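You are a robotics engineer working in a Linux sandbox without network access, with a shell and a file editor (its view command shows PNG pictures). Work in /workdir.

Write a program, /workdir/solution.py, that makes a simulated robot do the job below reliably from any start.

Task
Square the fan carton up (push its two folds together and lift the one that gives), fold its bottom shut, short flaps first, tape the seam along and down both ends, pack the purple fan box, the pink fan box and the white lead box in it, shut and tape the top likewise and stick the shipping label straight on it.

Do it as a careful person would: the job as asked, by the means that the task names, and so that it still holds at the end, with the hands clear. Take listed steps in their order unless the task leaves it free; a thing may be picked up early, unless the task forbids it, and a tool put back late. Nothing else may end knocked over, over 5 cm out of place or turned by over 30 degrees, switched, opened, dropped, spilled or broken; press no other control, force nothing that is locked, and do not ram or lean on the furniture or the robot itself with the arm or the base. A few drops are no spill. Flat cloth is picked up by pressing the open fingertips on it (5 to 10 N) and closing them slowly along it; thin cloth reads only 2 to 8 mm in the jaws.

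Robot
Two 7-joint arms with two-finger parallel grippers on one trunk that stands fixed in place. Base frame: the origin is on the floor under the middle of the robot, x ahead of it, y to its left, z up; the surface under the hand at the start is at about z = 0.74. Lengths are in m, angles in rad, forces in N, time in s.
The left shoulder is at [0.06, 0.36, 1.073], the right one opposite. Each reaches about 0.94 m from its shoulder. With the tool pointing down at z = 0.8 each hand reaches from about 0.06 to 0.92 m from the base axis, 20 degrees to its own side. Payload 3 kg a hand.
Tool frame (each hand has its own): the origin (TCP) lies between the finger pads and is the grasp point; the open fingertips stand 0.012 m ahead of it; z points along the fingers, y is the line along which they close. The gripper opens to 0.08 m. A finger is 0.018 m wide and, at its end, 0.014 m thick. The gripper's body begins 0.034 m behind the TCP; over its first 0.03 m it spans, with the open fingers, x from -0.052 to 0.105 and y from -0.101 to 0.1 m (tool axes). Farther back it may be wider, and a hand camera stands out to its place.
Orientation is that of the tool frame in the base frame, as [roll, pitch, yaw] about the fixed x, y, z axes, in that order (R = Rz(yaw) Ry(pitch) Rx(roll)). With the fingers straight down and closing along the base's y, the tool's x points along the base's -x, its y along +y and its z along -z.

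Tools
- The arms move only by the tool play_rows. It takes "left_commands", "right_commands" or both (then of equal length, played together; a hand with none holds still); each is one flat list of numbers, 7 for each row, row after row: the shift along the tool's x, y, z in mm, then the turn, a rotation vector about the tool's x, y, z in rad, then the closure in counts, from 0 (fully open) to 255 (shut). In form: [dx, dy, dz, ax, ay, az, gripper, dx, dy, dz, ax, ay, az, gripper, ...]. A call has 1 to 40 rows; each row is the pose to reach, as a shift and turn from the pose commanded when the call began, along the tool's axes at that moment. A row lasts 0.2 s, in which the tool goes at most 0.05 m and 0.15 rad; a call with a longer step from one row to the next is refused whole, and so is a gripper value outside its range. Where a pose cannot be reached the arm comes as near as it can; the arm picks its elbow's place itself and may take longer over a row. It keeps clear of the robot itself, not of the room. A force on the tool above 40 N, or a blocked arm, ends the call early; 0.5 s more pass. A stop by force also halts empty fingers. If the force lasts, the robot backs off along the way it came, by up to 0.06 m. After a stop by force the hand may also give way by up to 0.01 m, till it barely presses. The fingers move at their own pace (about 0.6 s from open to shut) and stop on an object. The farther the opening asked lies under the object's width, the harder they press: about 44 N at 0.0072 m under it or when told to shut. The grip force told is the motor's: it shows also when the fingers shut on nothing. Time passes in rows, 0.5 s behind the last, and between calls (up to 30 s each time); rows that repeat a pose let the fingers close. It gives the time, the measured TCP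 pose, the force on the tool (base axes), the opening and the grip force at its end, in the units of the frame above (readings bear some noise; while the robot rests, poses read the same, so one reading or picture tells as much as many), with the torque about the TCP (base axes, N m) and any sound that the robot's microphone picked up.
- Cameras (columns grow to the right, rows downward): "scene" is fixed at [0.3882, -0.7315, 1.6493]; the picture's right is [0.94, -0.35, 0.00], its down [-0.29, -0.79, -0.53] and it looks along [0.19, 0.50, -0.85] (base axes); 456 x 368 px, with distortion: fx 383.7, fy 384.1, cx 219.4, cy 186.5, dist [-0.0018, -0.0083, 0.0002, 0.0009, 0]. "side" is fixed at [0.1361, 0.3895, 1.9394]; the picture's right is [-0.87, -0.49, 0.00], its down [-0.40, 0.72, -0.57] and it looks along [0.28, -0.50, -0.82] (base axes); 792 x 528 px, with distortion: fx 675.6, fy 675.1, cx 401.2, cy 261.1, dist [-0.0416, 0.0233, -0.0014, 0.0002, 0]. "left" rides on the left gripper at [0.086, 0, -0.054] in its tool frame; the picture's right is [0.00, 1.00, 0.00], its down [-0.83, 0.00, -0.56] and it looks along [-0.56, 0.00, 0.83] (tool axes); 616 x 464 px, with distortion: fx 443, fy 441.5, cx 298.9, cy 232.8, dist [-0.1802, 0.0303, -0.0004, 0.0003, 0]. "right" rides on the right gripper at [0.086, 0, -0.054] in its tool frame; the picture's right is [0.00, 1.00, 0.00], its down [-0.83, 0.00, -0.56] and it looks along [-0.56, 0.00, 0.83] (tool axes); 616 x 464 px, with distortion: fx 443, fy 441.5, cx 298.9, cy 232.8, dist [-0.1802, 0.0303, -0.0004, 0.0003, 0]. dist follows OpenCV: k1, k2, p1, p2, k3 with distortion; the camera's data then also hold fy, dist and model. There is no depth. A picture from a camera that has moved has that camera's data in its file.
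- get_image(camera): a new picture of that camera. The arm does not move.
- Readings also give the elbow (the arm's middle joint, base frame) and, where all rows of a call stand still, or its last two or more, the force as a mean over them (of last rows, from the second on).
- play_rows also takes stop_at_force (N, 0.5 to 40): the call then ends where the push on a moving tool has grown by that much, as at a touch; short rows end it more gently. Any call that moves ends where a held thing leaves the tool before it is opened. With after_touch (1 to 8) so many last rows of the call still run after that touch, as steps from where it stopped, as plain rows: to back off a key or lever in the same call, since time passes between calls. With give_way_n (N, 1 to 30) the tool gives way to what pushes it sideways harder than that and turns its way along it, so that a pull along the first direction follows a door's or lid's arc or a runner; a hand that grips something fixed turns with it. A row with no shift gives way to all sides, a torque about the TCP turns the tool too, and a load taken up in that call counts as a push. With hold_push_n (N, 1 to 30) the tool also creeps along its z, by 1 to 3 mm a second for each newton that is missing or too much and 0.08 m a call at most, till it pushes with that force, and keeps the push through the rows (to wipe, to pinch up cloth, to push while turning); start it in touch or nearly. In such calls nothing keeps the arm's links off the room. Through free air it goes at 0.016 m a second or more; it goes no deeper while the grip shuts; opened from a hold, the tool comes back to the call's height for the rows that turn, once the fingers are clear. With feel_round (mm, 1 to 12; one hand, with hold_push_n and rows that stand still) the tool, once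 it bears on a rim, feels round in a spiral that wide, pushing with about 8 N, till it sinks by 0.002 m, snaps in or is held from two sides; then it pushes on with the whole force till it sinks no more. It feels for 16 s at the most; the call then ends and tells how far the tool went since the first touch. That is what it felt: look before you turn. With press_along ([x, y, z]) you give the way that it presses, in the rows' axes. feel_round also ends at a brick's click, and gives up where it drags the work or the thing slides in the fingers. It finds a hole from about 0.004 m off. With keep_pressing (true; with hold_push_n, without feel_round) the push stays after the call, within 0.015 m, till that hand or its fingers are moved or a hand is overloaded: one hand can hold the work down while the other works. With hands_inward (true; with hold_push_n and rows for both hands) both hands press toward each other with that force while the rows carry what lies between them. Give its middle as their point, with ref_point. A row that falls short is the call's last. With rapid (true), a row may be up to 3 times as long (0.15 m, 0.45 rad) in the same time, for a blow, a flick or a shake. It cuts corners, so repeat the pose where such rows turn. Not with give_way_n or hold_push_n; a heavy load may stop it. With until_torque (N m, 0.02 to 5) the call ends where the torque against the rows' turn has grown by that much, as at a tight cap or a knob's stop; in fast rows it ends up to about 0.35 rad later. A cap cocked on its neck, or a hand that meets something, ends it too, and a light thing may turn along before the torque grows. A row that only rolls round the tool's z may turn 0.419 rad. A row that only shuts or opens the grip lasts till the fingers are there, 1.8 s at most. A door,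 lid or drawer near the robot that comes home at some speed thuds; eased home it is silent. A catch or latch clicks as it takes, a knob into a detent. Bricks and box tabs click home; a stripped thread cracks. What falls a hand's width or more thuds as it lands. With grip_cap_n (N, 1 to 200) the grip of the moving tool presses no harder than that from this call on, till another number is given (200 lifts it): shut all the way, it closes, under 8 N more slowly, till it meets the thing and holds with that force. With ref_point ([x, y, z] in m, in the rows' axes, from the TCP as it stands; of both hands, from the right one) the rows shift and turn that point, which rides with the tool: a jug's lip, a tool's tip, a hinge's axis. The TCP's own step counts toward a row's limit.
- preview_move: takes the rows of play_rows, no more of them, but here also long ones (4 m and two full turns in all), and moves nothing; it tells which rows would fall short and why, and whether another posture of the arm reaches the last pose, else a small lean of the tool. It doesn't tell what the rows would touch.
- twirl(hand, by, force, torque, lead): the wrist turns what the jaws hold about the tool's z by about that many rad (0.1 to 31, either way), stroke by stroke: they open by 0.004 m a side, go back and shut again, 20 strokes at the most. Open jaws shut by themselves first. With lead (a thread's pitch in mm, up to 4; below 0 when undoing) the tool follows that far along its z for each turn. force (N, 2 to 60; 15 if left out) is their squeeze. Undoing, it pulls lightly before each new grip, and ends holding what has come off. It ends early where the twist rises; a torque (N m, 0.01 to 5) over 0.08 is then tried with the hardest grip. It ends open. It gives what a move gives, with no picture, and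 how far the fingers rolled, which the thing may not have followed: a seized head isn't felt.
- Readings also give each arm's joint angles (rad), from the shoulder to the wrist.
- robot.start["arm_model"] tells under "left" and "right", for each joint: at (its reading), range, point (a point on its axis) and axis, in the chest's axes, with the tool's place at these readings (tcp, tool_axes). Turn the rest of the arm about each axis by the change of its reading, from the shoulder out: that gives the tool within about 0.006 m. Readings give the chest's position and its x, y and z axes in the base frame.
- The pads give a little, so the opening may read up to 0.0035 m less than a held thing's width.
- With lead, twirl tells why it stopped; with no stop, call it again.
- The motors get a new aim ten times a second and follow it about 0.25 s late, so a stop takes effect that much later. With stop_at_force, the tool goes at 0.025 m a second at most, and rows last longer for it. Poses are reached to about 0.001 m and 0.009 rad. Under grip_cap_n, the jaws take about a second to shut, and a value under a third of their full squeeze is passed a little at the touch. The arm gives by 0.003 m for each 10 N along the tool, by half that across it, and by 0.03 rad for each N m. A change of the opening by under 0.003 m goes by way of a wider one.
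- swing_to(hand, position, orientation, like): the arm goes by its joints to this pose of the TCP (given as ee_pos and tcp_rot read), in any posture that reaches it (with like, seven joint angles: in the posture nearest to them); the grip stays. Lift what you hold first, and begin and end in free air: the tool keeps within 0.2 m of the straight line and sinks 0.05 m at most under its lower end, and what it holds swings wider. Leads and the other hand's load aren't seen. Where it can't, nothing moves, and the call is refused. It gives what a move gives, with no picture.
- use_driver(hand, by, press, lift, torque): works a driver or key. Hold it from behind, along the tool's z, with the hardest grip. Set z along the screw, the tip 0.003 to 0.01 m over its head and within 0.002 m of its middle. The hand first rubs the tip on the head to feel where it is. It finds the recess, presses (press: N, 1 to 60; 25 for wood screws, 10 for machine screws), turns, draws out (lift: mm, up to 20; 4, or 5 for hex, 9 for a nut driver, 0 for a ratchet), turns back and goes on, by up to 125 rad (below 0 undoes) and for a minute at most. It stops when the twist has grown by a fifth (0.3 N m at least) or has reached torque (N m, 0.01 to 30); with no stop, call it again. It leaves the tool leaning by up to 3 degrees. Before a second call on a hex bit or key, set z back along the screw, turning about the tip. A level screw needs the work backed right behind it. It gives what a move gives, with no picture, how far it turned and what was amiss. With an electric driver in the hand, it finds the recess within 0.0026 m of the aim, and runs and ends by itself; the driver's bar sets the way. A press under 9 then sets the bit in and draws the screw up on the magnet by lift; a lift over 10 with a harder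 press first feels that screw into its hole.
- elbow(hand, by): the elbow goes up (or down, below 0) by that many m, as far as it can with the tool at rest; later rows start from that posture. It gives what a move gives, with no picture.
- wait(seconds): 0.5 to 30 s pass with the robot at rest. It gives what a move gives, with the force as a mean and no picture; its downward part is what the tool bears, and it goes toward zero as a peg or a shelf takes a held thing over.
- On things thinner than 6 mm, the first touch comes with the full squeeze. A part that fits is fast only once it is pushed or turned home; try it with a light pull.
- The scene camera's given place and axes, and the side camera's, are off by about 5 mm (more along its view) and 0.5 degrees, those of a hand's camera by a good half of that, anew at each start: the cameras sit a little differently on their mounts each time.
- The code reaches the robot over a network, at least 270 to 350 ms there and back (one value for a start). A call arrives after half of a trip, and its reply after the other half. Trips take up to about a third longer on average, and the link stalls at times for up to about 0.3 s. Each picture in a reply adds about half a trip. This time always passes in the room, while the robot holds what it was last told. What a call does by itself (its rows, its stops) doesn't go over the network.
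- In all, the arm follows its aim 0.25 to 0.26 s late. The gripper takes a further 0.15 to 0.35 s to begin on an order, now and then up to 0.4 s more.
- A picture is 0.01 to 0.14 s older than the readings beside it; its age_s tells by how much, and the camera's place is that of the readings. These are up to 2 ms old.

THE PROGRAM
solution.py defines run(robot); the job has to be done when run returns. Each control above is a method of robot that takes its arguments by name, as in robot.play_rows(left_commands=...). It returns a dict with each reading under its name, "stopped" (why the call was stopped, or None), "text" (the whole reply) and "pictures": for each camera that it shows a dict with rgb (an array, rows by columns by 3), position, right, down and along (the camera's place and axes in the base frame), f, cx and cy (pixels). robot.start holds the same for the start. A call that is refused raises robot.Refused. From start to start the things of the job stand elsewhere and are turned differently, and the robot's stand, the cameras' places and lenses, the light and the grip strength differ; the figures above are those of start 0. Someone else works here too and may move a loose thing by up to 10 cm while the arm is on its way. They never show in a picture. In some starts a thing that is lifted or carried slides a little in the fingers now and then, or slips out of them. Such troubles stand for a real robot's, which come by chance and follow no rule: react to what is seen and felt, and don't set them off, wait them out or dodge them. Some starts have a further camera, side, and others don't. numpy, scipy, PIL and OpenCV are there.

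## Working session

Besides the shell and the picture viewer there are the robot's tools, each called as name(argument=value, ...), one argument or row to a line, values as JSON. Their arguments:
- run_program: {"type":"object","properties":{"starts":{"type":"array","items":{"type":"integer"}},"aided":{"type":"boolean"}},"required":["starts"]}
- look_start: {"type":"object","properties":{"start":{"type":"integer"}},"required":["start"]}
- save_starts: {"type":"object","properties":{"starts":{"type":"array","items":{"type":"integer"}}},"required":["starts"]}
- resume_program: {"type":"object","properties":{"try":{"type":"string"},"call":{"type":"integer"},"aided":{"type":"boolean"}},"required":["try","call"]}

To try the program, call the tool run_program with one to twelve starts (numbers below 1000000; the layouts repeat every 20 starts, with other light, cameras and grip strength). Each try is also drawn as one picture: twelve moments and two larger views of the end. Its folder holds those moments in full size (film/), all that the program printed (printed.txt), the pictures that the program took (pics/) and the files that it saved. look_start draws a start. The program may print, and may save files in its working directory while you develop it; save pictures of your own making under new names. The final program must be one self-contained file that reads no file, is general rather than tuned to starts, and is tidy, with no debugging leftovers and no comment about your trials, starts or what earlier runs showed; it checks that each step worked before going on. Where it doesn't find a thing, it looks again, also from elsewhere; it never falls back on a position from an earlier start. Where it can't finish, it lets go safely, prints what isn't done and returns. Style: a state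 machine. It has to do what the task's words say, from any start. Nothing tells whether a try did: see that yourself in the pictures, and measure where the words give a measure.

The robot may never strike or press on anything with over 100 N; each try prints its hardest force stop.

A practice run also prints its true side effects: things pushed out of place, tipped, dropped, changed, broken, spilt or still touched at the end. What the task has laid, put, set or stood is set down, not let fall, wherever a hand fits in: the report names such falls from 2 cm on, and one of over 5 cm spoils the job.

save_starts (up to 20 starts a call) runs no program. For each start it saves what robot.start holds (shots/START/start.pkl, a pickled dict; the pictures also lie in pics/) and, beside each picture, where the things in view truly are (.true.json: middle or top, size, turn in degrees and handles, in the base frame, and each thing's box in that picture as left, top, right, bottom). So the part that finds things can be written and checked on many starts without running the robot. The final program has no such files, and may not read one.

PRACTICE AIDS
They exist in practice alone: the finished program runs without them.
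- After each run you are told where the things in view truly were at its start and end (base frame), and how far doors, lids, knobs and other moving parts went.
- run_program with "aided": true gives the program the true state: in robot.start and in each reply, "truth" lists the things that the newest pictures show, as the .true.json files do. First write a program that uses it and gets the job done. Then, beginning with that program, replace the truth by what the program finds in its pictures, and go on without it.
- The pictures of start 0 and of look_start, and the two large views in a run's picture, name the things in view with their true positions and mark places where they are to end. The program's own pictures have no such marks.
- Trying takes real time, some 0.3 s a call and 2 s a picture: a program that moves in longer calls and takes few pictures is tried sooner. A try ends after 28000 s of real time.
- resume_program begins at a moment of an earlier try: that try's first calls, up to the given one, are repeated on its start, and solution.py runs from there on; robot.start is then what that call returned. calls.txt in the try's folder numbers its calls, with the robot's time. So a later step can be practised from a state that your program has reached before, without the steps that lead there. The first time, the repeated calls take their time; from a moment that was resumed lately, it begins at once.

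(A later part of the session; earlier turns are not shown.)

```bash
cd /workdir && cat core.py
```

```text
from collections import Counter
from contextlib import suppress
from itertools import product

import cv2
import numpy as np
from scipy.ndimage import binary_fill_holes
from scipy.spatial.transform import Rotation

# ---------------------------------------------------------------------------
# Geometry. Lengths are in metres, angles in degrees, poses are 4 x 4 matrices.
# ---------------------------------------------------------------------------

X, Y, Z = np.eye(3)
norm = np.linalg.norm
inv = np.linalg.inv


def cos(angle):
    return np.cos(np.radians(angle))


def sin(angle):
    return np.sin(np.radians(angle))


def unit(v):
    return np.asarray(v, float) / norm(v)


def heading(angle):
    """The level unit vector at this bearing."""
    return np.array([cos(angle), sin(angle), 0.0])


def bearing(v):
    return np.degrees(np.arctan2(v[1], v[0]))


def wrap(angle, period=360):
    return (angle + period / 2) % period - period / 2


def rotation(axis, angle):
    return Rotation.from_rotvec(unit(axis) * np.radians(angle)).as_matrix()


def axes(along, side):
    """The orientation whose z is `along` and whose x lies towards `side`."""
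    z = unit(along)
    x = unit(side - z * (side @ z))
    return np.column_stack([x, np.cross(z, x), z])


def leaning(side, angle, camera):
    """Fingers down, the camera towards `camera`, then the wrist leant over towards `side`."""
    return rotation(np.cross(Z, side), angle) @ axes(-Z, camera)


def pose(point=(0, 0, 0), turn=np.eye(3), at=(0, 0, 0)):
    """The pose with orientation `turn` that puts its own point `at` on `point`."""
    result = np.eye(4)
    result[:3, :3] = turn
    result[:3, 3] = np.asarray(point, float) - turn @ np.asarray(at, float)
    return result


def placed(points, p):
    return np.asarray(points) @ p[:3, :3].T + p[:3, 3]


def shifted(p, by):
    return pose(p[:3, 3] + by, p[:3, :3])


def turned(p, axis, angle, about):
    return pose(about, rotation(axis, angle), about) @ p


def step_between(a, b):
    """Shift and rotation vector from pose a to pose b, in the axes of a."""
    return a[:3, :3].T @ (b[:3, 3] - a[:3, 3]), Rotation.from_matrix(a[:3, :3].T @ b[:3, :3]).as_rotvec()


def blend(a, b, share):
    shift, turn = step_between(a, b)
    return a @ pose(shift * share, Rotation.from_rotvec(turn * share).as_matrix())


def resample(paths, longest, widest):
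    """Cut paths that are played together into equal numbers of small steps."""
    rows = [[] for _ in paths]
    for k in range(1, max(map(len, paths))):
        legs = [(path[min(k - 1, len(path) - 1)], path[min(k, len(path) - 1)]) for path in paths]
        steps = [step_between(*leg) for leg in legs]
        count = max(1, int(np.ceil(max(max(norm(d) / longest, norm(a) / widest) for d, a in steps) - 1e-6)))
        for row, leg in zip(rows, legs):
            row += [blend(*leg, i / count) for i in range(1, count + 1)]
    return rows


class Trouble(Exception):
    """A step did not work."""


# ---------------------------------------------------------------------------
# The arms
# ---------------------------------------------------------------------------

HANDS = ('left', 'right')
TIP = 0.012                     # the fingertips, ahead of the tool's origin
FINGER_WIDTH, FINGER_THICKNESS = 0.018, 0.014
WIDE_OPEN = 0.08
WRIST, CAMERA = (0, 0, -0.207), (0.10, 0, -0.07)   # in the tool's frame
HOME = {'left': (0.46, 0.30, 1.33), 'right': (0.48, -0.46, 1.35)}   # of the wrists, where the hands are free to turn
PARKED = {'left': (0.36, 0.58, 1.40), 'right': (0.38, -0.56, 1.40)}  # and where they are out of each other's way
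SAFE_HEIGHT = 1.07              # of the tool, over all that stands on the table
PLAN_STEP = (0.04, 0.2)         # metres and radians between the poses of a plan
FIXED_BALLS = 5                 # how many of an arm's balls lie in its foot and shoulder
HAND_BALLS = np.array([(0, -0.07, -0.07, 0.035), (0, 0.07, -0.07, 0.035), (*CAMERA, 0.02), (0.045, 0.045, -0.13, 0.03),
                       (0, 0, -0.14, 0.046), (0, 0, -0.2, 0.05), (0, 0, -0.245, 0.045)])    # they fill it out: centre, radius


def other(hand):
    return HANDS[hand == 'left']


def hand_balls(*poses):
    return np.vstack([np.column_stack([placed(HAND_BALLS[:, :3], p), HAND_BALLS[:, 3]]) for p in poses])


def gaps(arms, balls):
    """How far each of many arms is from the nearest of these balls."""
    return (norm(arms[:, :, None, :3] - balls[:, :3], axis=3) - arms[:, :, None, 3] - balls[:, 3]).min((1, 2))


class Arm:
    """Kinematics of one arm, worked for many postures at a time."""

    def __init__(self, start, hand):
        model = start['arm_model'][hand]
        chest = pose(start['chest position'], np.array(start['chest axes']).T)
        self.rest = np.array(model['at'])
        self.low, self.high = np.array(model['range']).T
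        self.low[3] = 0.5       # the elbow is straight here
        self.points = np.array(model['point']) @ chest[:3, :3].T + chest[:3, 3]
        self.axes = np.array([unit(a) for a in np.array(model['axis']) @ chest[:3, :3].T])
        tool = np.array(model['tool_axes'])
        self.tool = chest @ pose(model['tcp'], axes(tool[2], tool[0]))
        self.skew = np.cross(np.eye(3), self.axes[:, None])
        self.shoulder = self.points[0]
        self.overhang = CAMERA  # the point of the hand or its load that stands out most, in the tool's frame

    def chain(self, joints):
        """Tool position, tool orientation, joint points and joint axes of each posture."""
        change = (joints - self.rest)[..., None, None]
        turns = np.eye(3) + np.sin(change) * self.skew + (1 - np.cos(change)) * (self.skew @ self.skew)
        turn, shift = np.tile(np.eye(3), (len(joints), 1, 1)), 0
        points, directions = np.empty((2, len(joints), 7, 3))
        for i in range(7):
            points[:, i] = turn @ self.points[i] + shift
            directions[:, i] = turn @ self.axes[i]
            turn = turn @ turns[:, i]
            shift = points[:, i] - turn @ self.points[i]
        return turn @ self.tool[:3, 3] + shift, turn @ self.tool[:3, :3], points, directions

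    def solve(self, joints, goal, rounds, moving=np.ones(7)):
        """Bring each posture to the pose with the least joint motion, as the robot does."""
        for _ in range(rounds):
            place, turn, points, directions = self.chain(joints)
            twist = Rotation.from_matrix(goal[:3, :3] @ turn.transpose(0, 2, 1)).as_rotvec()
            error = np.hstack([goal[:3, 3] - place, 0.3 * twist])
            levers = np.dstack([np.cross(directions, place[:, None] - points), 0.3 * directions]) * moving[:, None]
            square = levers.transpose(0, 2, 1) @ levers + 1e-4 * np.eye(6)
            change = (levers @ np.linalg.solve(square, error[..., None]))[..., 0]
            change /= np.maximum(1, np.abs(change).max(1, keepdims=True) / 0.5)
            joints = np.clip(joints + change, self.low, self.high)
        return joints, norm(error, axis=1), points, directions

    def balls(self, points, directions):
        """Balls that fill out the arm in each posture, from its foot to the wrist."""
        shoulder, upper, elbow, wrist = points[:, 0], points[:, 2], points[:, 3], points[:, 4]
        forearm, inward = -np.sign(self.shoulder[1]) * directions[:, 4:6].transpose(1, 0, 2)
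        balls = [*[(shoulder - Z * down, 0.065) for down in (0.2, 0.1)],
                 *[(shoulder + directions[:, 1] * out, 0.072) for out in (-0.07, 0, 0.07)],
                 *[(shoulder + (upper - shoulder) * share, 0.065) for share in (0.35, 0.65, 1)], (elbow, 0.09),
                 *[(wrist - forearm * back + inward * out, radius) for back, out, radius in
                   ((0.3, 0, 0.06), (0.22, 0.01, 0.06), (0.14, 0.07, 0.035), (0.07, 0.085, 0.035), (0, 0.08, 0.042), (0, 0, 0.053))]]
        return np.stack([np.column_stack([centre, np.full(len(centre), radius)]) for centre, radius in balls], axis=1)

    def best_posture(self, rows, obstacles):
        """The posture from which these poses follow best, the strain of it, and the arm's balls at each pose.

        Strain grows as joints near their ends, and as the arm nears each pose's obstacles or what its hand carries,
        and as the elbow sinks, swings round or sticks out.
        """
        seeds = np.array([[0, 0.2, swivel, 2, twist, 1.2, roll] for swivel in np.linspace(-1.8, 1.8, 13)
                          for twist in (-2, -0.7, 0.7, 2) for roll in (-2.6, -0.8, 1)])
        first, error, _, _ = self.solve(seeds, rows[0], 25, moving=np.array([1, 1, 0, 1, 1, 1, 1]))
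        first = first[error < 1e-3]
        if not len(first):
            return None, np.inf, [np.empty((0, 4))] * len(rows)
        joints = first = first[np.unique(first.round(1), axis=0, return_index=True)[1]]
        worst, trail = np.zeros((8, len(first))), []
        for goal, others in zip(rows, obstacles):
            joints, error, points, directions = self.solve(joints, goal, 3)
            margin = np.minimum(joints - self.low, self.high - joints).min(1)
            elbow, wrist, arm = points[:, 3], points[:, 4], self.balls(points, directions)
            own_room = gaps(arm[:, :12], np.array([[*placed(self.overhang, goal), 0]]))
            sideways = np.cross(wrist - self.shoulder, Z)
            swung = abs(((elbow - self.shoulder) * sideways).sum(1)) / norm(sideways, axis=1)
            worst = np.maximum(worst, [1 - margin / 0.45, error / 0.004, (0.08 - gaps(arm, others)) / 0.04, (0.07 - own_room) / 0.03,
                                       (self.shoulder[2] + 0.12 - elbow[:, 2]) / 0.2, swung / 0.35, abs(joints - first)[:, 2] - 1.5,
                                       (abs(elbow[:, 1]) - np.maximum(0.56, abs(wrist[:, 1]))) / 0.06])
            trail.append(arm)
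        strain = (worst ** 2).sum(0) + 0.03 * first[:, 2] ** 2 + 0.01 * first[:, 4] ** 2
        best = np.argmin(strain)
        return first[best], strain[best], [arm[best] for arm in trail]


class Hands:
    """Both hands: what they were last told, what they read, and the moves that the job is made of."""

    def __init__(self, robot):
        self.robot = robot
        self.reply = robot.start
        self.arms = {hand: Arm(robot.start, hand) for hand in HANDS}
        self.aim = {hand: self.measured(hand) for hand in HANDS}
        self.opening = {hand: self.gap(hand) for hand in HANDS}
        self.home = dict(HOME)
        self.heard = []

    def measured(self, hand):
        turn = Rotation.from_euler('xyz', self.reply[hand + '_tcp_rot']).as_matrix()
        return pose(self.reply[hand + '_ee_pos'], turn)

    def force(self, hand):
        return np.array(self.reply[hand + '_force'])

    def torque(self, hand):
        return np.array(self.reply[hand + '_moment'])

    def gap(self, hand):
        return self.reply[hand + '_finger_gap']

    def holds(self, hand, width):
        return max(width - 0.004, 0.0015) < self.gap(hand) < width + 0.004

    def wait(self, seconds):
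        self.reply = self.robot.wait(seconds=seconds)

    def move(self, left=None, right=None, speed=0.2, spin=0.65, dwell=0, **options):
        """Take either hand or both through a pose or a list of poses. Tells whether a touch ended it."""
        goals = {hand: path for hand, path in zip(HANDS, (left, right)) if path is not None}
        paths = [[self.aim[hand]] + (path if isinstance(path, list) else [path]) for hand, path in goals.items()]
        rows = [row + row[-1:] * dwell for row in resample(paths, speed * 0.2, spin * 0.2)]
        for first in range(0, len(rows[0]), 40):
            if self._play({hand: row[first:first + 40] for hand, row in zip(goals, rows)}, options):
                return True
        return False

    def _play(self, rows, options):
        commands = {}
        for hand, poses in rows.items():
            closure = round(255 * float(np.clip(1 - self.opening[hand] / WIDE_OPEN, 0, 1)))
            steps = [step_between(self.aim[hand], p) for p in poses]
            commands[hand + '_commands'] = [float(v) for d, a in steps for v in (*(d * 1000), *a, closure)]
        self.reply = self.robot.play_rows(**commands, **options)
        stopped, text = self.reply['stopped'], self.reply['text']
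        self.heard += self.reply.get('heard', '').split(', ')
        touched = bool(stopped) and 'as much as was asked' in text
        for hand, poses in rows.items():
            if touched:
                way = poses[-1][:3, 3] - self.aim[hand][:3, 3]
                gone = (self.measured(hand)[:3, 3] - self.aim[hand][:3, 3]) @ way / max(way @ way, 1e-9)
                self.aim[hand] = blend(self.aim[hand], poses[-1], gone)
            else:
                self.aim[hand] = poses[-1]
        if stopped:
            self.settle(*(set(HANDS) - set(rows)))
        if (stopped and not touched) or 'out of reach' in text or 'leant' in text:
            self.settle(*(HANDS if 'is now the measured one' in text else rows))
            raise Trouble('a move was cut short: %s' % (stopped or 'out of reach'))
        return touched

    def settle(self, *hands):
        """Count further moves from where the hands really are."""
        for hand in hands:
            self.aim[hand] = self.measured(hand)

    def shift(self, left=None, right=None, **options):
        """Move either hand or both by a vector."""
        goals = {hand: shifted(self.aim[hand], by) for hand, by in zip(HANDS, (left, right)) if by is not None}
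        return self.move(**goals, **options)

    def touch(self, force, left=None, right=None):
        """Move on by a vector, at the most, until something is met. Tells whether it was."""
        return self.shift(left, right, speed=0.02, stop_at_force=force)

    def bear(self, force, reach, push=None, stiffness=2500, **ways):
        """Move either hand or both on along their ways till they push with this force. Tells how far that was.

        Unlike a touch, this leaves the other hand's push as it is.
        """
        gone = 0
        while gone < reach:
            missing = force - (push() if push else np.mean([-self.force(hand) @ way for hand, way in ways.items()]))
            if missing < min(0.12 * force, 1.5):
                return gone
            step = min(missing / stiffness, reach - gone + 1e-4)
            self.shift(**{hand: way * step for hand, way in ways.items()}, speed=0.03, dwell=2)
            gone += step
        raise Trouble('nothing to press on for: %s' % ' and '.join(ways))

    def grip(self, left=None, right=None, squeeze=200):
        """Set the opening of either hand or both, standing still."""
        hands = {hand: gap for hand, gap in zip(HANDS, (left, right)) if gap is not None}
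        self.opening.update(hands)
        self.move(**{hand: self.aim[hand] for hand in hands}, dwell=2, grip_cap_n=squeeze)

    def round_trips(self, paths):
        """The poses in which the hands go from home along their paths, in step, and back."""
        length = max(map(len, paths.values()))
        trips = [[pose(self.home[hand], path[0][:3, :3], WRIST), *path, *path[-1:] * (length - len(path)),
                  pose(self.home[hand], path[-1][:3, :3], WRIST)] for hand, path in paths.items()]
        return {hand: trip[:1] + rows for hand, trip, rows in zip(paths, trips, resample(trips, *PLAN_STEP))}

    def plan(self, clear_of=(), later=(), **paths):
        """For each hand: its pose at home, the posture to begin its path in, and the strain.

        A single hand keeps clear of the resting arm, and of that hand's poses `clear_of`.
        Its path goes on through the poses `later`, by which time that arm has left.
        """
        trips, plans = self.round_trips({hand: [*path, *later] for hand, path in paths.items()}), {}
        if len(paths) == 1:
            (hand, rows), = trips.items()
            resting = self.arms[other(hand)]
            arm, = resting.balls(*resting.chain(np.array([self.reply[other(hand) + '_joint angles']]))[2:])
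            early = len(resample([[rows[0], *paths[hand]]], *PLAN_STEP)[0]) if later else len(rows)
            obstacles = [np.vstack([arm if k <= early else arm[:FIXED_BALLS], hand_balls(self.aim[other(hand)], *clear_of)])
                         for k in range(len(rows))]
            return {hand: (rows[0], *self.arms[hand].best_posture(rows, obstacles)[:2])}
        trail = [np.empty((0, 4))] * len(trips['left'])
        for hand in ('right', 'left', 'right'):
            obstacles = [np.vstack([arm, hand_balls(p)]) for arm, p in zip(trail, trips[other(hand)])]
            posture, strain, trail = self.arms[hand].best_posture(trips[hand], obstacles)
            plans[hand] = (trips[hand][0], posture, strain)
        return plans

    def strain(self, hand, path):
        """How hard a path is for one arm while the other is parked."""
        rows = self.round_trips({hand: path})[hand]
        return self.arms[hand].best_posture(rows, [np.array([[*PARKED[other(hand)], 0.1]])] * len(rows))[1]

    def park(self, hand):
        self.prepare(**{hand: [pose(PARKED[hand], axes(-Z, -X), WRIST)]})

    def go_home(self, *hands):
        self.move(**{hand: pose(self.home[hand], self.aim[hand][:3, :3], WRIST) for hand in hands})

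    def retreat(self, *hands):
        """Back off, rise and go home, as far as each can be done; where no straight way leads home, swing there."""
        with suppress(Trouble):
            self.shift(**{hand: Z * 0.01 - self.aim[hand][:3, 2] * 0.03 for hand in hands}, speed=0.05)
        with suppress(Trouble):
            self.shift(**{hand: Z * np.clip(SAFE_HEIGHT - self.aim[hand][2, 3], 0.001, 0.25) for hand in hands}, speed=0.1)
        try:
            self.go_home(*hands)
        except Trouble:
            for hand in hands:
                goal = pose(self.home[hand], axes(-Z, -X), WRIST)
                self.swing(hand, goal, self.plan(**{hand: [goal]})[hand][1])

    def prepare(self, clear_of=(), later=(), **paths):
        """By way of home, bring each hand to the first pose of its path, in a posture that suits all of it."""
        self.go_home(*paths)
        for hand, (home, posture, _) in self.plan(clear_of, later, **paths).items():
            self.swing(hand, home, posture)
        self.move(**{hand: path[0] for hand, path in paths.items()}, dwell=2)

    def swing(self, hand, goal, posture):
        """Go to a pose and posture by the joints; in two halves, if the robot finds no way in one."""
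        if posture is None:
            raise Trouble('the %s arm has no posture for its next step' % hand)
        try:
            self._swing(hand, goal, posture)
        except self.robot.Refused:
            half_way = (posture + self.reply[hand + '_joint angles']) / 2
            (place,), (turn,), _, _ = self.arms[hand].chain(half_way[None])
            self._swing(hand, pose(place, turn), half_way)
            self._swing(hand, goal, posture)

    def _swing(self, hand, goal, posture):
        angles = (Rotation.from_rotvec([1e-4, 2e-4, 0]) * Rotation.from_matrix(goal[:3, :3])).as_euler('xyz')
        self.reply = self.robot.swing_to(hand=hand, position=goal[:3, 3].tolist(), orientation=angles.tolist(),
                                         like=posture.tolist())
        self.aim[hand] = goal
        if self.reply['stopped']:
            self.settle(*HANDS)
            raise Trouble('a swing was cut short: %s' % self.reply['stopped'])
```

```bash
cd /workdir && cat things.py && cat eyes.py
```

```text
# ---------------------------------------------------------------------------
# The things of the job. The place of one that lies on the table is (x, y, bearing).
# ---------------------------------------------------------------------------

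TABLE = 0.74
LENGTH, WIDTH = 0.24, 0.20      # of the carton's panels
HALF_LENGTH, HALF_WIDTH = 0.1218, 0.1018    # from its middle to the middle of the card
CARD = 0.0035
OUTER_LENGTH, OUTER_WIDTH = HALF_LENGTH + CARD / 2, HALF_WIDTH + CARD / 2
WALL, FLAP = 0.094, 0.10        # between the short flaps' hinges; from hinge to tip
RIM_UPSIDE_DOWN, RIM_UPRIGHT = 0.198, 0.0998    # height of the short flaps' hinges
LONG_HINGE = 0.004              # the long flaps' hinges, over those of the short ones
LID = LONG_HINGE + CARD / 2     # the face of the shut long flaps, likewise
FLAT_HALF = (LENGTH + WIDTH) / 2
# How far the near, far, left and right flap are folded in; those that were let go half way have sprung back.
OPEN, SHUT, SPRUNG = (0, 0, 0, 0), (), [(88, 88, 40, 0), (88, 88, 40, 40)]

ROLL, ROLLER = 0.055, 0.0135    # radii of the gun's roll of tape and of its roller
ROLLER_FROM_ROLL = np.array([0.107, -0.060, 0.029])     # from under the roll's middle, as the gun lies
GUN_GRIP = pose((-0.178, 0.033, 0), np.diag([-1.0, 1, -1]))     # the tool, in the roller's frame
HANDLE_WIDTH = 0.022
GRIP_STIFFNESS = 25             # N m for each radian that the gun is twisted in the jaws
HANDLE_END = (0.119, 0, 0)      # in the tool's frame
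GUN_NOSE, GUN_TAIL = 0.121, -0.19   # from the roll's middle

BOXES = {'purple': (0.178, 0.054, 0.076), 'pink': (0.178, 0.054, 0.076), 'white': (0.10, 0.04, 0.04)}
LABEL_LENGTH, LABEL_WIDTH, FEEDER_HEIGHT = 0.114, 0.092, 0.075


def cuboid(low, high):
    return np.array([(x, y, z) for z in (low[2], high[2]) for x in (low[0], high[0]) for y in (low[1], high[1])])


def block(length, width, top, foot=0):
    return cuboid((-length / 2, -width / 2, foot), (length / 2, width / 2, top))


def disc(radius, height):
    return np.array([heading(angle) * radius + Z * height for angle in range(0, 360, 15)])


def lying(place):
    return pose((place[0], place[1], TABLE), axes(Z, heading(place[2])))


def alike(place, another, distance, angle):
    return norm((place - another) / [distance, distance, angle]) < 1


HANDLE = cuboid((GUN_TAIL, -0.038, 0.016), (-0.059, -0.016, 0.044))
BARE_HANDLE = block(0.118, 0.023, 0.033, 0.005)     # what shows of it when the gun lies wrongly
HANDLE_TO_ROLL = 0.131          # from the middle of that
# The convex parts with which each thing takes up room on the table; the label's is its feeder.
BULK = {'gun': [HANDLE, disc(ROLL, 0), cuboid((0, -0.074, 0), (GUN_NOSE, -0.03, 0))],
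        'label': [cuboid((-0.086, -0.06, 0), (0.057, 0.06, 0))],
        **{name: [block(*size)] for name, size in BOXES.items()}}
LABEL_WAY = cuboid((0.05, -0.05, 0), (0.22, 0.035, 0))     # what the hand needs ahead of the feeder


def rim_points(parts, place):
    """Points every few millimetres round the footprints of these parts."""
    points = []
    for part in parts:
        ring = cv2.convexHull(placed(part, lying(place))[:, :2].astype(np.float32))[:, 0]
        points += [np.linspace(a, b, int(norm(b - a) / 0.005) + 2) for a, b in zip(ring, np.roll(ring, -1, axis=0))]
    return np.vstack(points)


class Carton:
    """A standing carton. `end` points along the seam towards the robot, `side` across it to the right."""

    def __init__(self, x, y, direction, corner, rim):
        self.place, self.rim = np.array([x, y, direction, corner]), rim
        self.middle, self.direction, self.corner = np.array([x, y, TABLE]), direction, corner
        self.end, self.side = heading(direction), heading(direction + corner)

    def point(self, along, across, up):
        """A point by its distances from the middle of the rim."""
        return self.middle + along * self.end + across * self.side + (self.rim + up) * Z

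    def towards(self, goal, share):
        """The carton on its way to another place."""
        return Carton(*(self.place + (goal.place - self.place) * share), goal.rim)

    def walls(self):
        return np.array([self.point(*corner) for corner in block(2 * OUTER_LENGTH, 2 * OUTER_WIDTH, LID, -self.rim)])

    def flaps(self, angles):
        """The near, far, left and right flap, each folded in by its angle."""
        near, far, left, right = angles
        short = [[self.point(sign * (HALF_LENGTH - r * sin(angle)), across, r * cos(angle))
                  for r in (0, FLAP) for across in (-WIDTH / 2, WIDTH / 2)] for sign, angle in ((1, near), (-1, far))]
        long = [[self.point(along, sign * (HALF_WIDTH - r * sin(angle)), LONG_HINGE + r * cos(angle))
                 for r in (0, FLAP) for along in (-LENGTH / 2, LENGTH / 2)] for sign, angle in ((-1, left), (1, right))]
        return list(np.array(short + long))

    def room(self, points, spots=None):
        """How far the nearest of these points is from its footprint, or from the area between spots (along, across)."""
        corners = self.walls() if spots is None else np.array([self.point(*spot, 0) for spot in spots])
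        ring = cv2.convexHull(corners[:, :2].astype(np.float32))
        return min(-cv2.pointPolygonTest(ring, (float(x), float(y)), True) for x, y in points)


# For each thing: the middle of the search, from the table's edge; and how far that reaches and sweeps.
WHERE_TO_LOOK = {'flat': ((0.18, -0.28, -90), (0.15, 0.3), 40), 'gun': ((0.25, -0.58, 0), (0.2, 0.3), 60),
                 'label': ((0.32, 0.08, 180), (0.15, 0.3), 60), **dict.fromkeys(BOXES, ((0.18, 0.12, 180), (0.2, 0.4), 90))}


class Eyes:
    """Finds things with the hands' cameras, and remembers where they were last seen."""

    def __init__(self, robot, hands):
        self.robot, self.hands = robot, hands
        self.grey, self.places, self.edge, self.latest = {}, {}, None, []
        self.mounts = {hand: Mount() for hand in HANDS}

    def shoot(self, *hands):
        pictures = []
        for hand in hands:
            data = self.robot.get_image(camera=hand)['pictures'][hand]
            if hand not in self.grey:
                self.grey[hand] = table_tone(data['rgb'])
            picture = Picture(data, self.mounts[hand], self.grey[hand], self.hands.gap(hand))
            if len(picture.mount.views) < 7:
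                picture.mount.learn(picture)
            pictures.append(picture)
        self.latest = pictures
        return pictures

    def look(self, **poses):
        self.hands.prepare(**{hand: [p] for hand, p in poses.items()})
        return self.shoot(*poses)

    def lookout(self, hand, target, side, height, tilt):
        """A pose for looking at a point from about this bearing, drawn in towards the shoulder as far as need be."""
        offset = heading(side) * height * np.tan(np.radians(tilt))
        reach = (target + offset - self.hands.arms[hand].shoulder) * [1, 1, 0]
        offset -= reach * max(0, 1 - 0.46 / norm(reach))
        return watching(target, unit(offset), height, np.degrees(np.arctan2(norm(offset), height)))

    def spot(self, name, pictures, guess, reach, sweep, least=0.62):
        """Tells whether the pictures show the thing round the guess, and notes its place."""
        place, sureness = SHAPES[name].find(pictures, guess, reach, sweep)
        if sureness > max(least, 0.78 * (name == 'white')):
            self.places[name] = place
            return True
        return False

    def survey(self):
        """Find the table's edge and everything that the job needs."""
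        self.places.clear()
        for ahead, aside, height in ((0.53, 0, 0.72), (0.62, 0.07, 0.62), (0.46, -0.07, 0.66)):
            pictures = self.look(left=watching(np.array([ahead, aside + 0.14, TABLE]), -X, height, 10),
                                 right=watching(np.array([ahead, aside - 0.42, TABLE]), -X, height, 10))
            aslant = self.look(left=watching(np.array([ahead + 0.03, 0.10, TABLE]), heading(100), 0.55, 22),
                               right=watching(np.array([ahead + 0.05, -0.32, TABLE]), heading(265), 0.55, 20))
            self.edge = self.edge or table_edge(pictures)
            for views, (name, ((x, y, direction), reach, sweep)) in product((pictures, aslant), WHERE_TO_LOOK.items()):
                if self.edge and name not in self.places:
                    self.spot(name, views, (self.edge + x, y, direction), reach, sweep)
            if len(self.places) == len(WHERE_TO_LOOK):
                return
        raise Trouble('not found: %s' % ', '.join(set(WHERE_TO_LOOK) - set(self.places)))

    def search(self, hand, last, name):
        """Look round a place for a thing, from one side after another."""
        for side in (180, 130, 230):
            pictures = self.look(**{hand: self.lookout(hand, lying(last)[:3, 3], side, 0.62, 14)})
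            if self.spot(name, pictures, last, 0.28, 180 if name == 'gun' else 90):
                return
        raise Trouble('not found: %s' % name)

    def gun_attitude(self):
        """Find the gun by its handle, and tell how it lies. Only the roll tells the handle's ends apart."""
        def tape(place, start, end):
            return self.latest[0].share('tape', placed(np.linspace(start, end, 24) + X * HANDLE_TO_ROLL, lying(place)))

        self.search('right', self.places['gun'], 'handle')
        self.search('right', self.places['handle'], 'handle')      # with all of the gun in view
        ends = self.places['handle'], self.places['handle'] + Z * 180
        handle = self.places['handle'] = max(ends, key=lambda end: tape(end, (0, -0.085, 0.05), (0, 0.03, 0.05)))
        if self.spot('gun', self.latest, handle, 0.16, 180):
            roll = lying(self.places['gun'])
            if sum(self.latest[0].share(paint, placed(disc(radius, 0.053), roll)) for paint, radius in (('red', 0.025), ('tape', 0.047))) > 1.15:
                return 'upright'
        self.places['gun'] = handle
        return 'on edge' if tape(handle, (-0.03, 0, 0.07), (0.03, 0, 0.07)) > 0.4 else 'overturned'

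    def unmoved(self, name, pictures):
        last = self.places[name]
        place, seen = SHAPES[name].fit(pictures, last, (0.012, 0.008, 0.005))
        return seen > 0.45 and alike(place, last, 0.008, 3)

    def views(self, carton, height, hands=HANDS):
        """Sets of pictures of the standing carton, each from other sides."""
        for turn, up in ((0, height), (20, 0.52), (-20, 0.52)):
            sides = {'left': 125 + turn, 'right': 265 + turn}
            yield self.look(**{hand: self.lookout(hand, carton.point(0, 0, 0), sides[hand], up, 29) for hand in hands})

    def carton(self, guess, *states):
        """The standing carton, measured near where it should be, and which of these states its flaps are in; or None."""
        for pictures in self.views(guess, 0.42 if states == (SHUT,) else 0.48):
            fits = [(*Shape.carton(guess.rim, flaps is SHUT).find(pictures, [*guess.place, *flaps], 0.12, 30), flaps) for flaps in states]
            place, sureness, flaps = max(fits, key=lambda fit: fit[1])
            if sureness > 0.62:
                return Carton(*place[:4], guess.rim), flaps
        return None, None

    def seam(self, guess):
        """The carton, measured by its seam, while the left hand holds it shut."""
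        for pictures in self.views(guess, 0.42, ['right']):
            place, sureness = Shape.carton(guess.rim, True).find(pictures, guess.place, 0.05, 15)
            found = sureness > 0.5 and seam_of(pictures[0], Carton(*place, guess.rim))
            if found:
                return found
        raise Trouble('the flaps are not shut')

    def handle_widths(self):
        """How wide the gun's handle looks in the right hand, at a few places along it."""
        picture, = self.shoot('right')
        grid = np.dstack(np.broadcast_arrays(np.linspace(0.058, 0.075, 9)[:, None], np.arange(-0.018, 0.018, 0.0001), -0.015))
        return (picture.sample(picture.likeness('red'), placed(grid, self.hands.measured('right'))) > 0.5).sum(1)

    def taped(self, carton):
        """Tells whether tape runs along the seam in the latest pictures, and down both ends."""
        seam = carton.point(np.linspace(-0.115, 0.115, 24)[:, None], 0, LID)
        found = [np.any([picture.tape_on(seam, carton.side) for picture in self.latest], axis=0)]
        self.hands.park('left')
        for sign, beyond, height in ((1, 0.12, 0.5), (-1, 0.075, 0.38)):
            wall = carton.point(sign * OUTER_LENGTH, 0, LID - np.linspace(0.010, 0.034, 7)[:, None])
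            offset, height = sign * carton.end * beyond + carton.side * 0.14, TABLE + height - wall[3, 2]
            view = watching(wall[3], unit(offset), height, np.degrees(np.arctan2(norm(offset), height)))
            picture, = self.look(right=turned(view, Y, 12 * sign, placed(LENS, view)))
            found.append(picture.tape_on(wall, carton.side))
        return min(map(np.mean, found)) > 0.8

    def inside(self, carton, name, end):
        """Tells whether the latest pictures show this box in the carton, at its far end (-1), middle (0) or near end (1)."""
        length, width, height = BOXES[name]
        top = [carton.point(end * (LENGTH - width) / 2 + along * width, across * length, height - WALL)
               for along in np.linspace(-0.4, 0.4, 9) for across in np.linspace(-0.45, 0.45, 19)]
        return min(picture.share('card', top) for picture in self.latest) < 0.75

    def label_on(self, carton, across):
        """How far askew the label is on the shut carton in the latest pictures; or None if it is not there."""
        height = carton.rim + LID
        shape = Shape.rigid('white', block(LABEL_LENGTH, LABEL_WIDTH, height + 0.0001, height))
        place, sureness = shape.find(self.latest, (*carton.point(0, across, 0)[:2], carton.direction), 0.05, 30)
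        return place[2] - carton.direction if sureness > 0.62 else None
```

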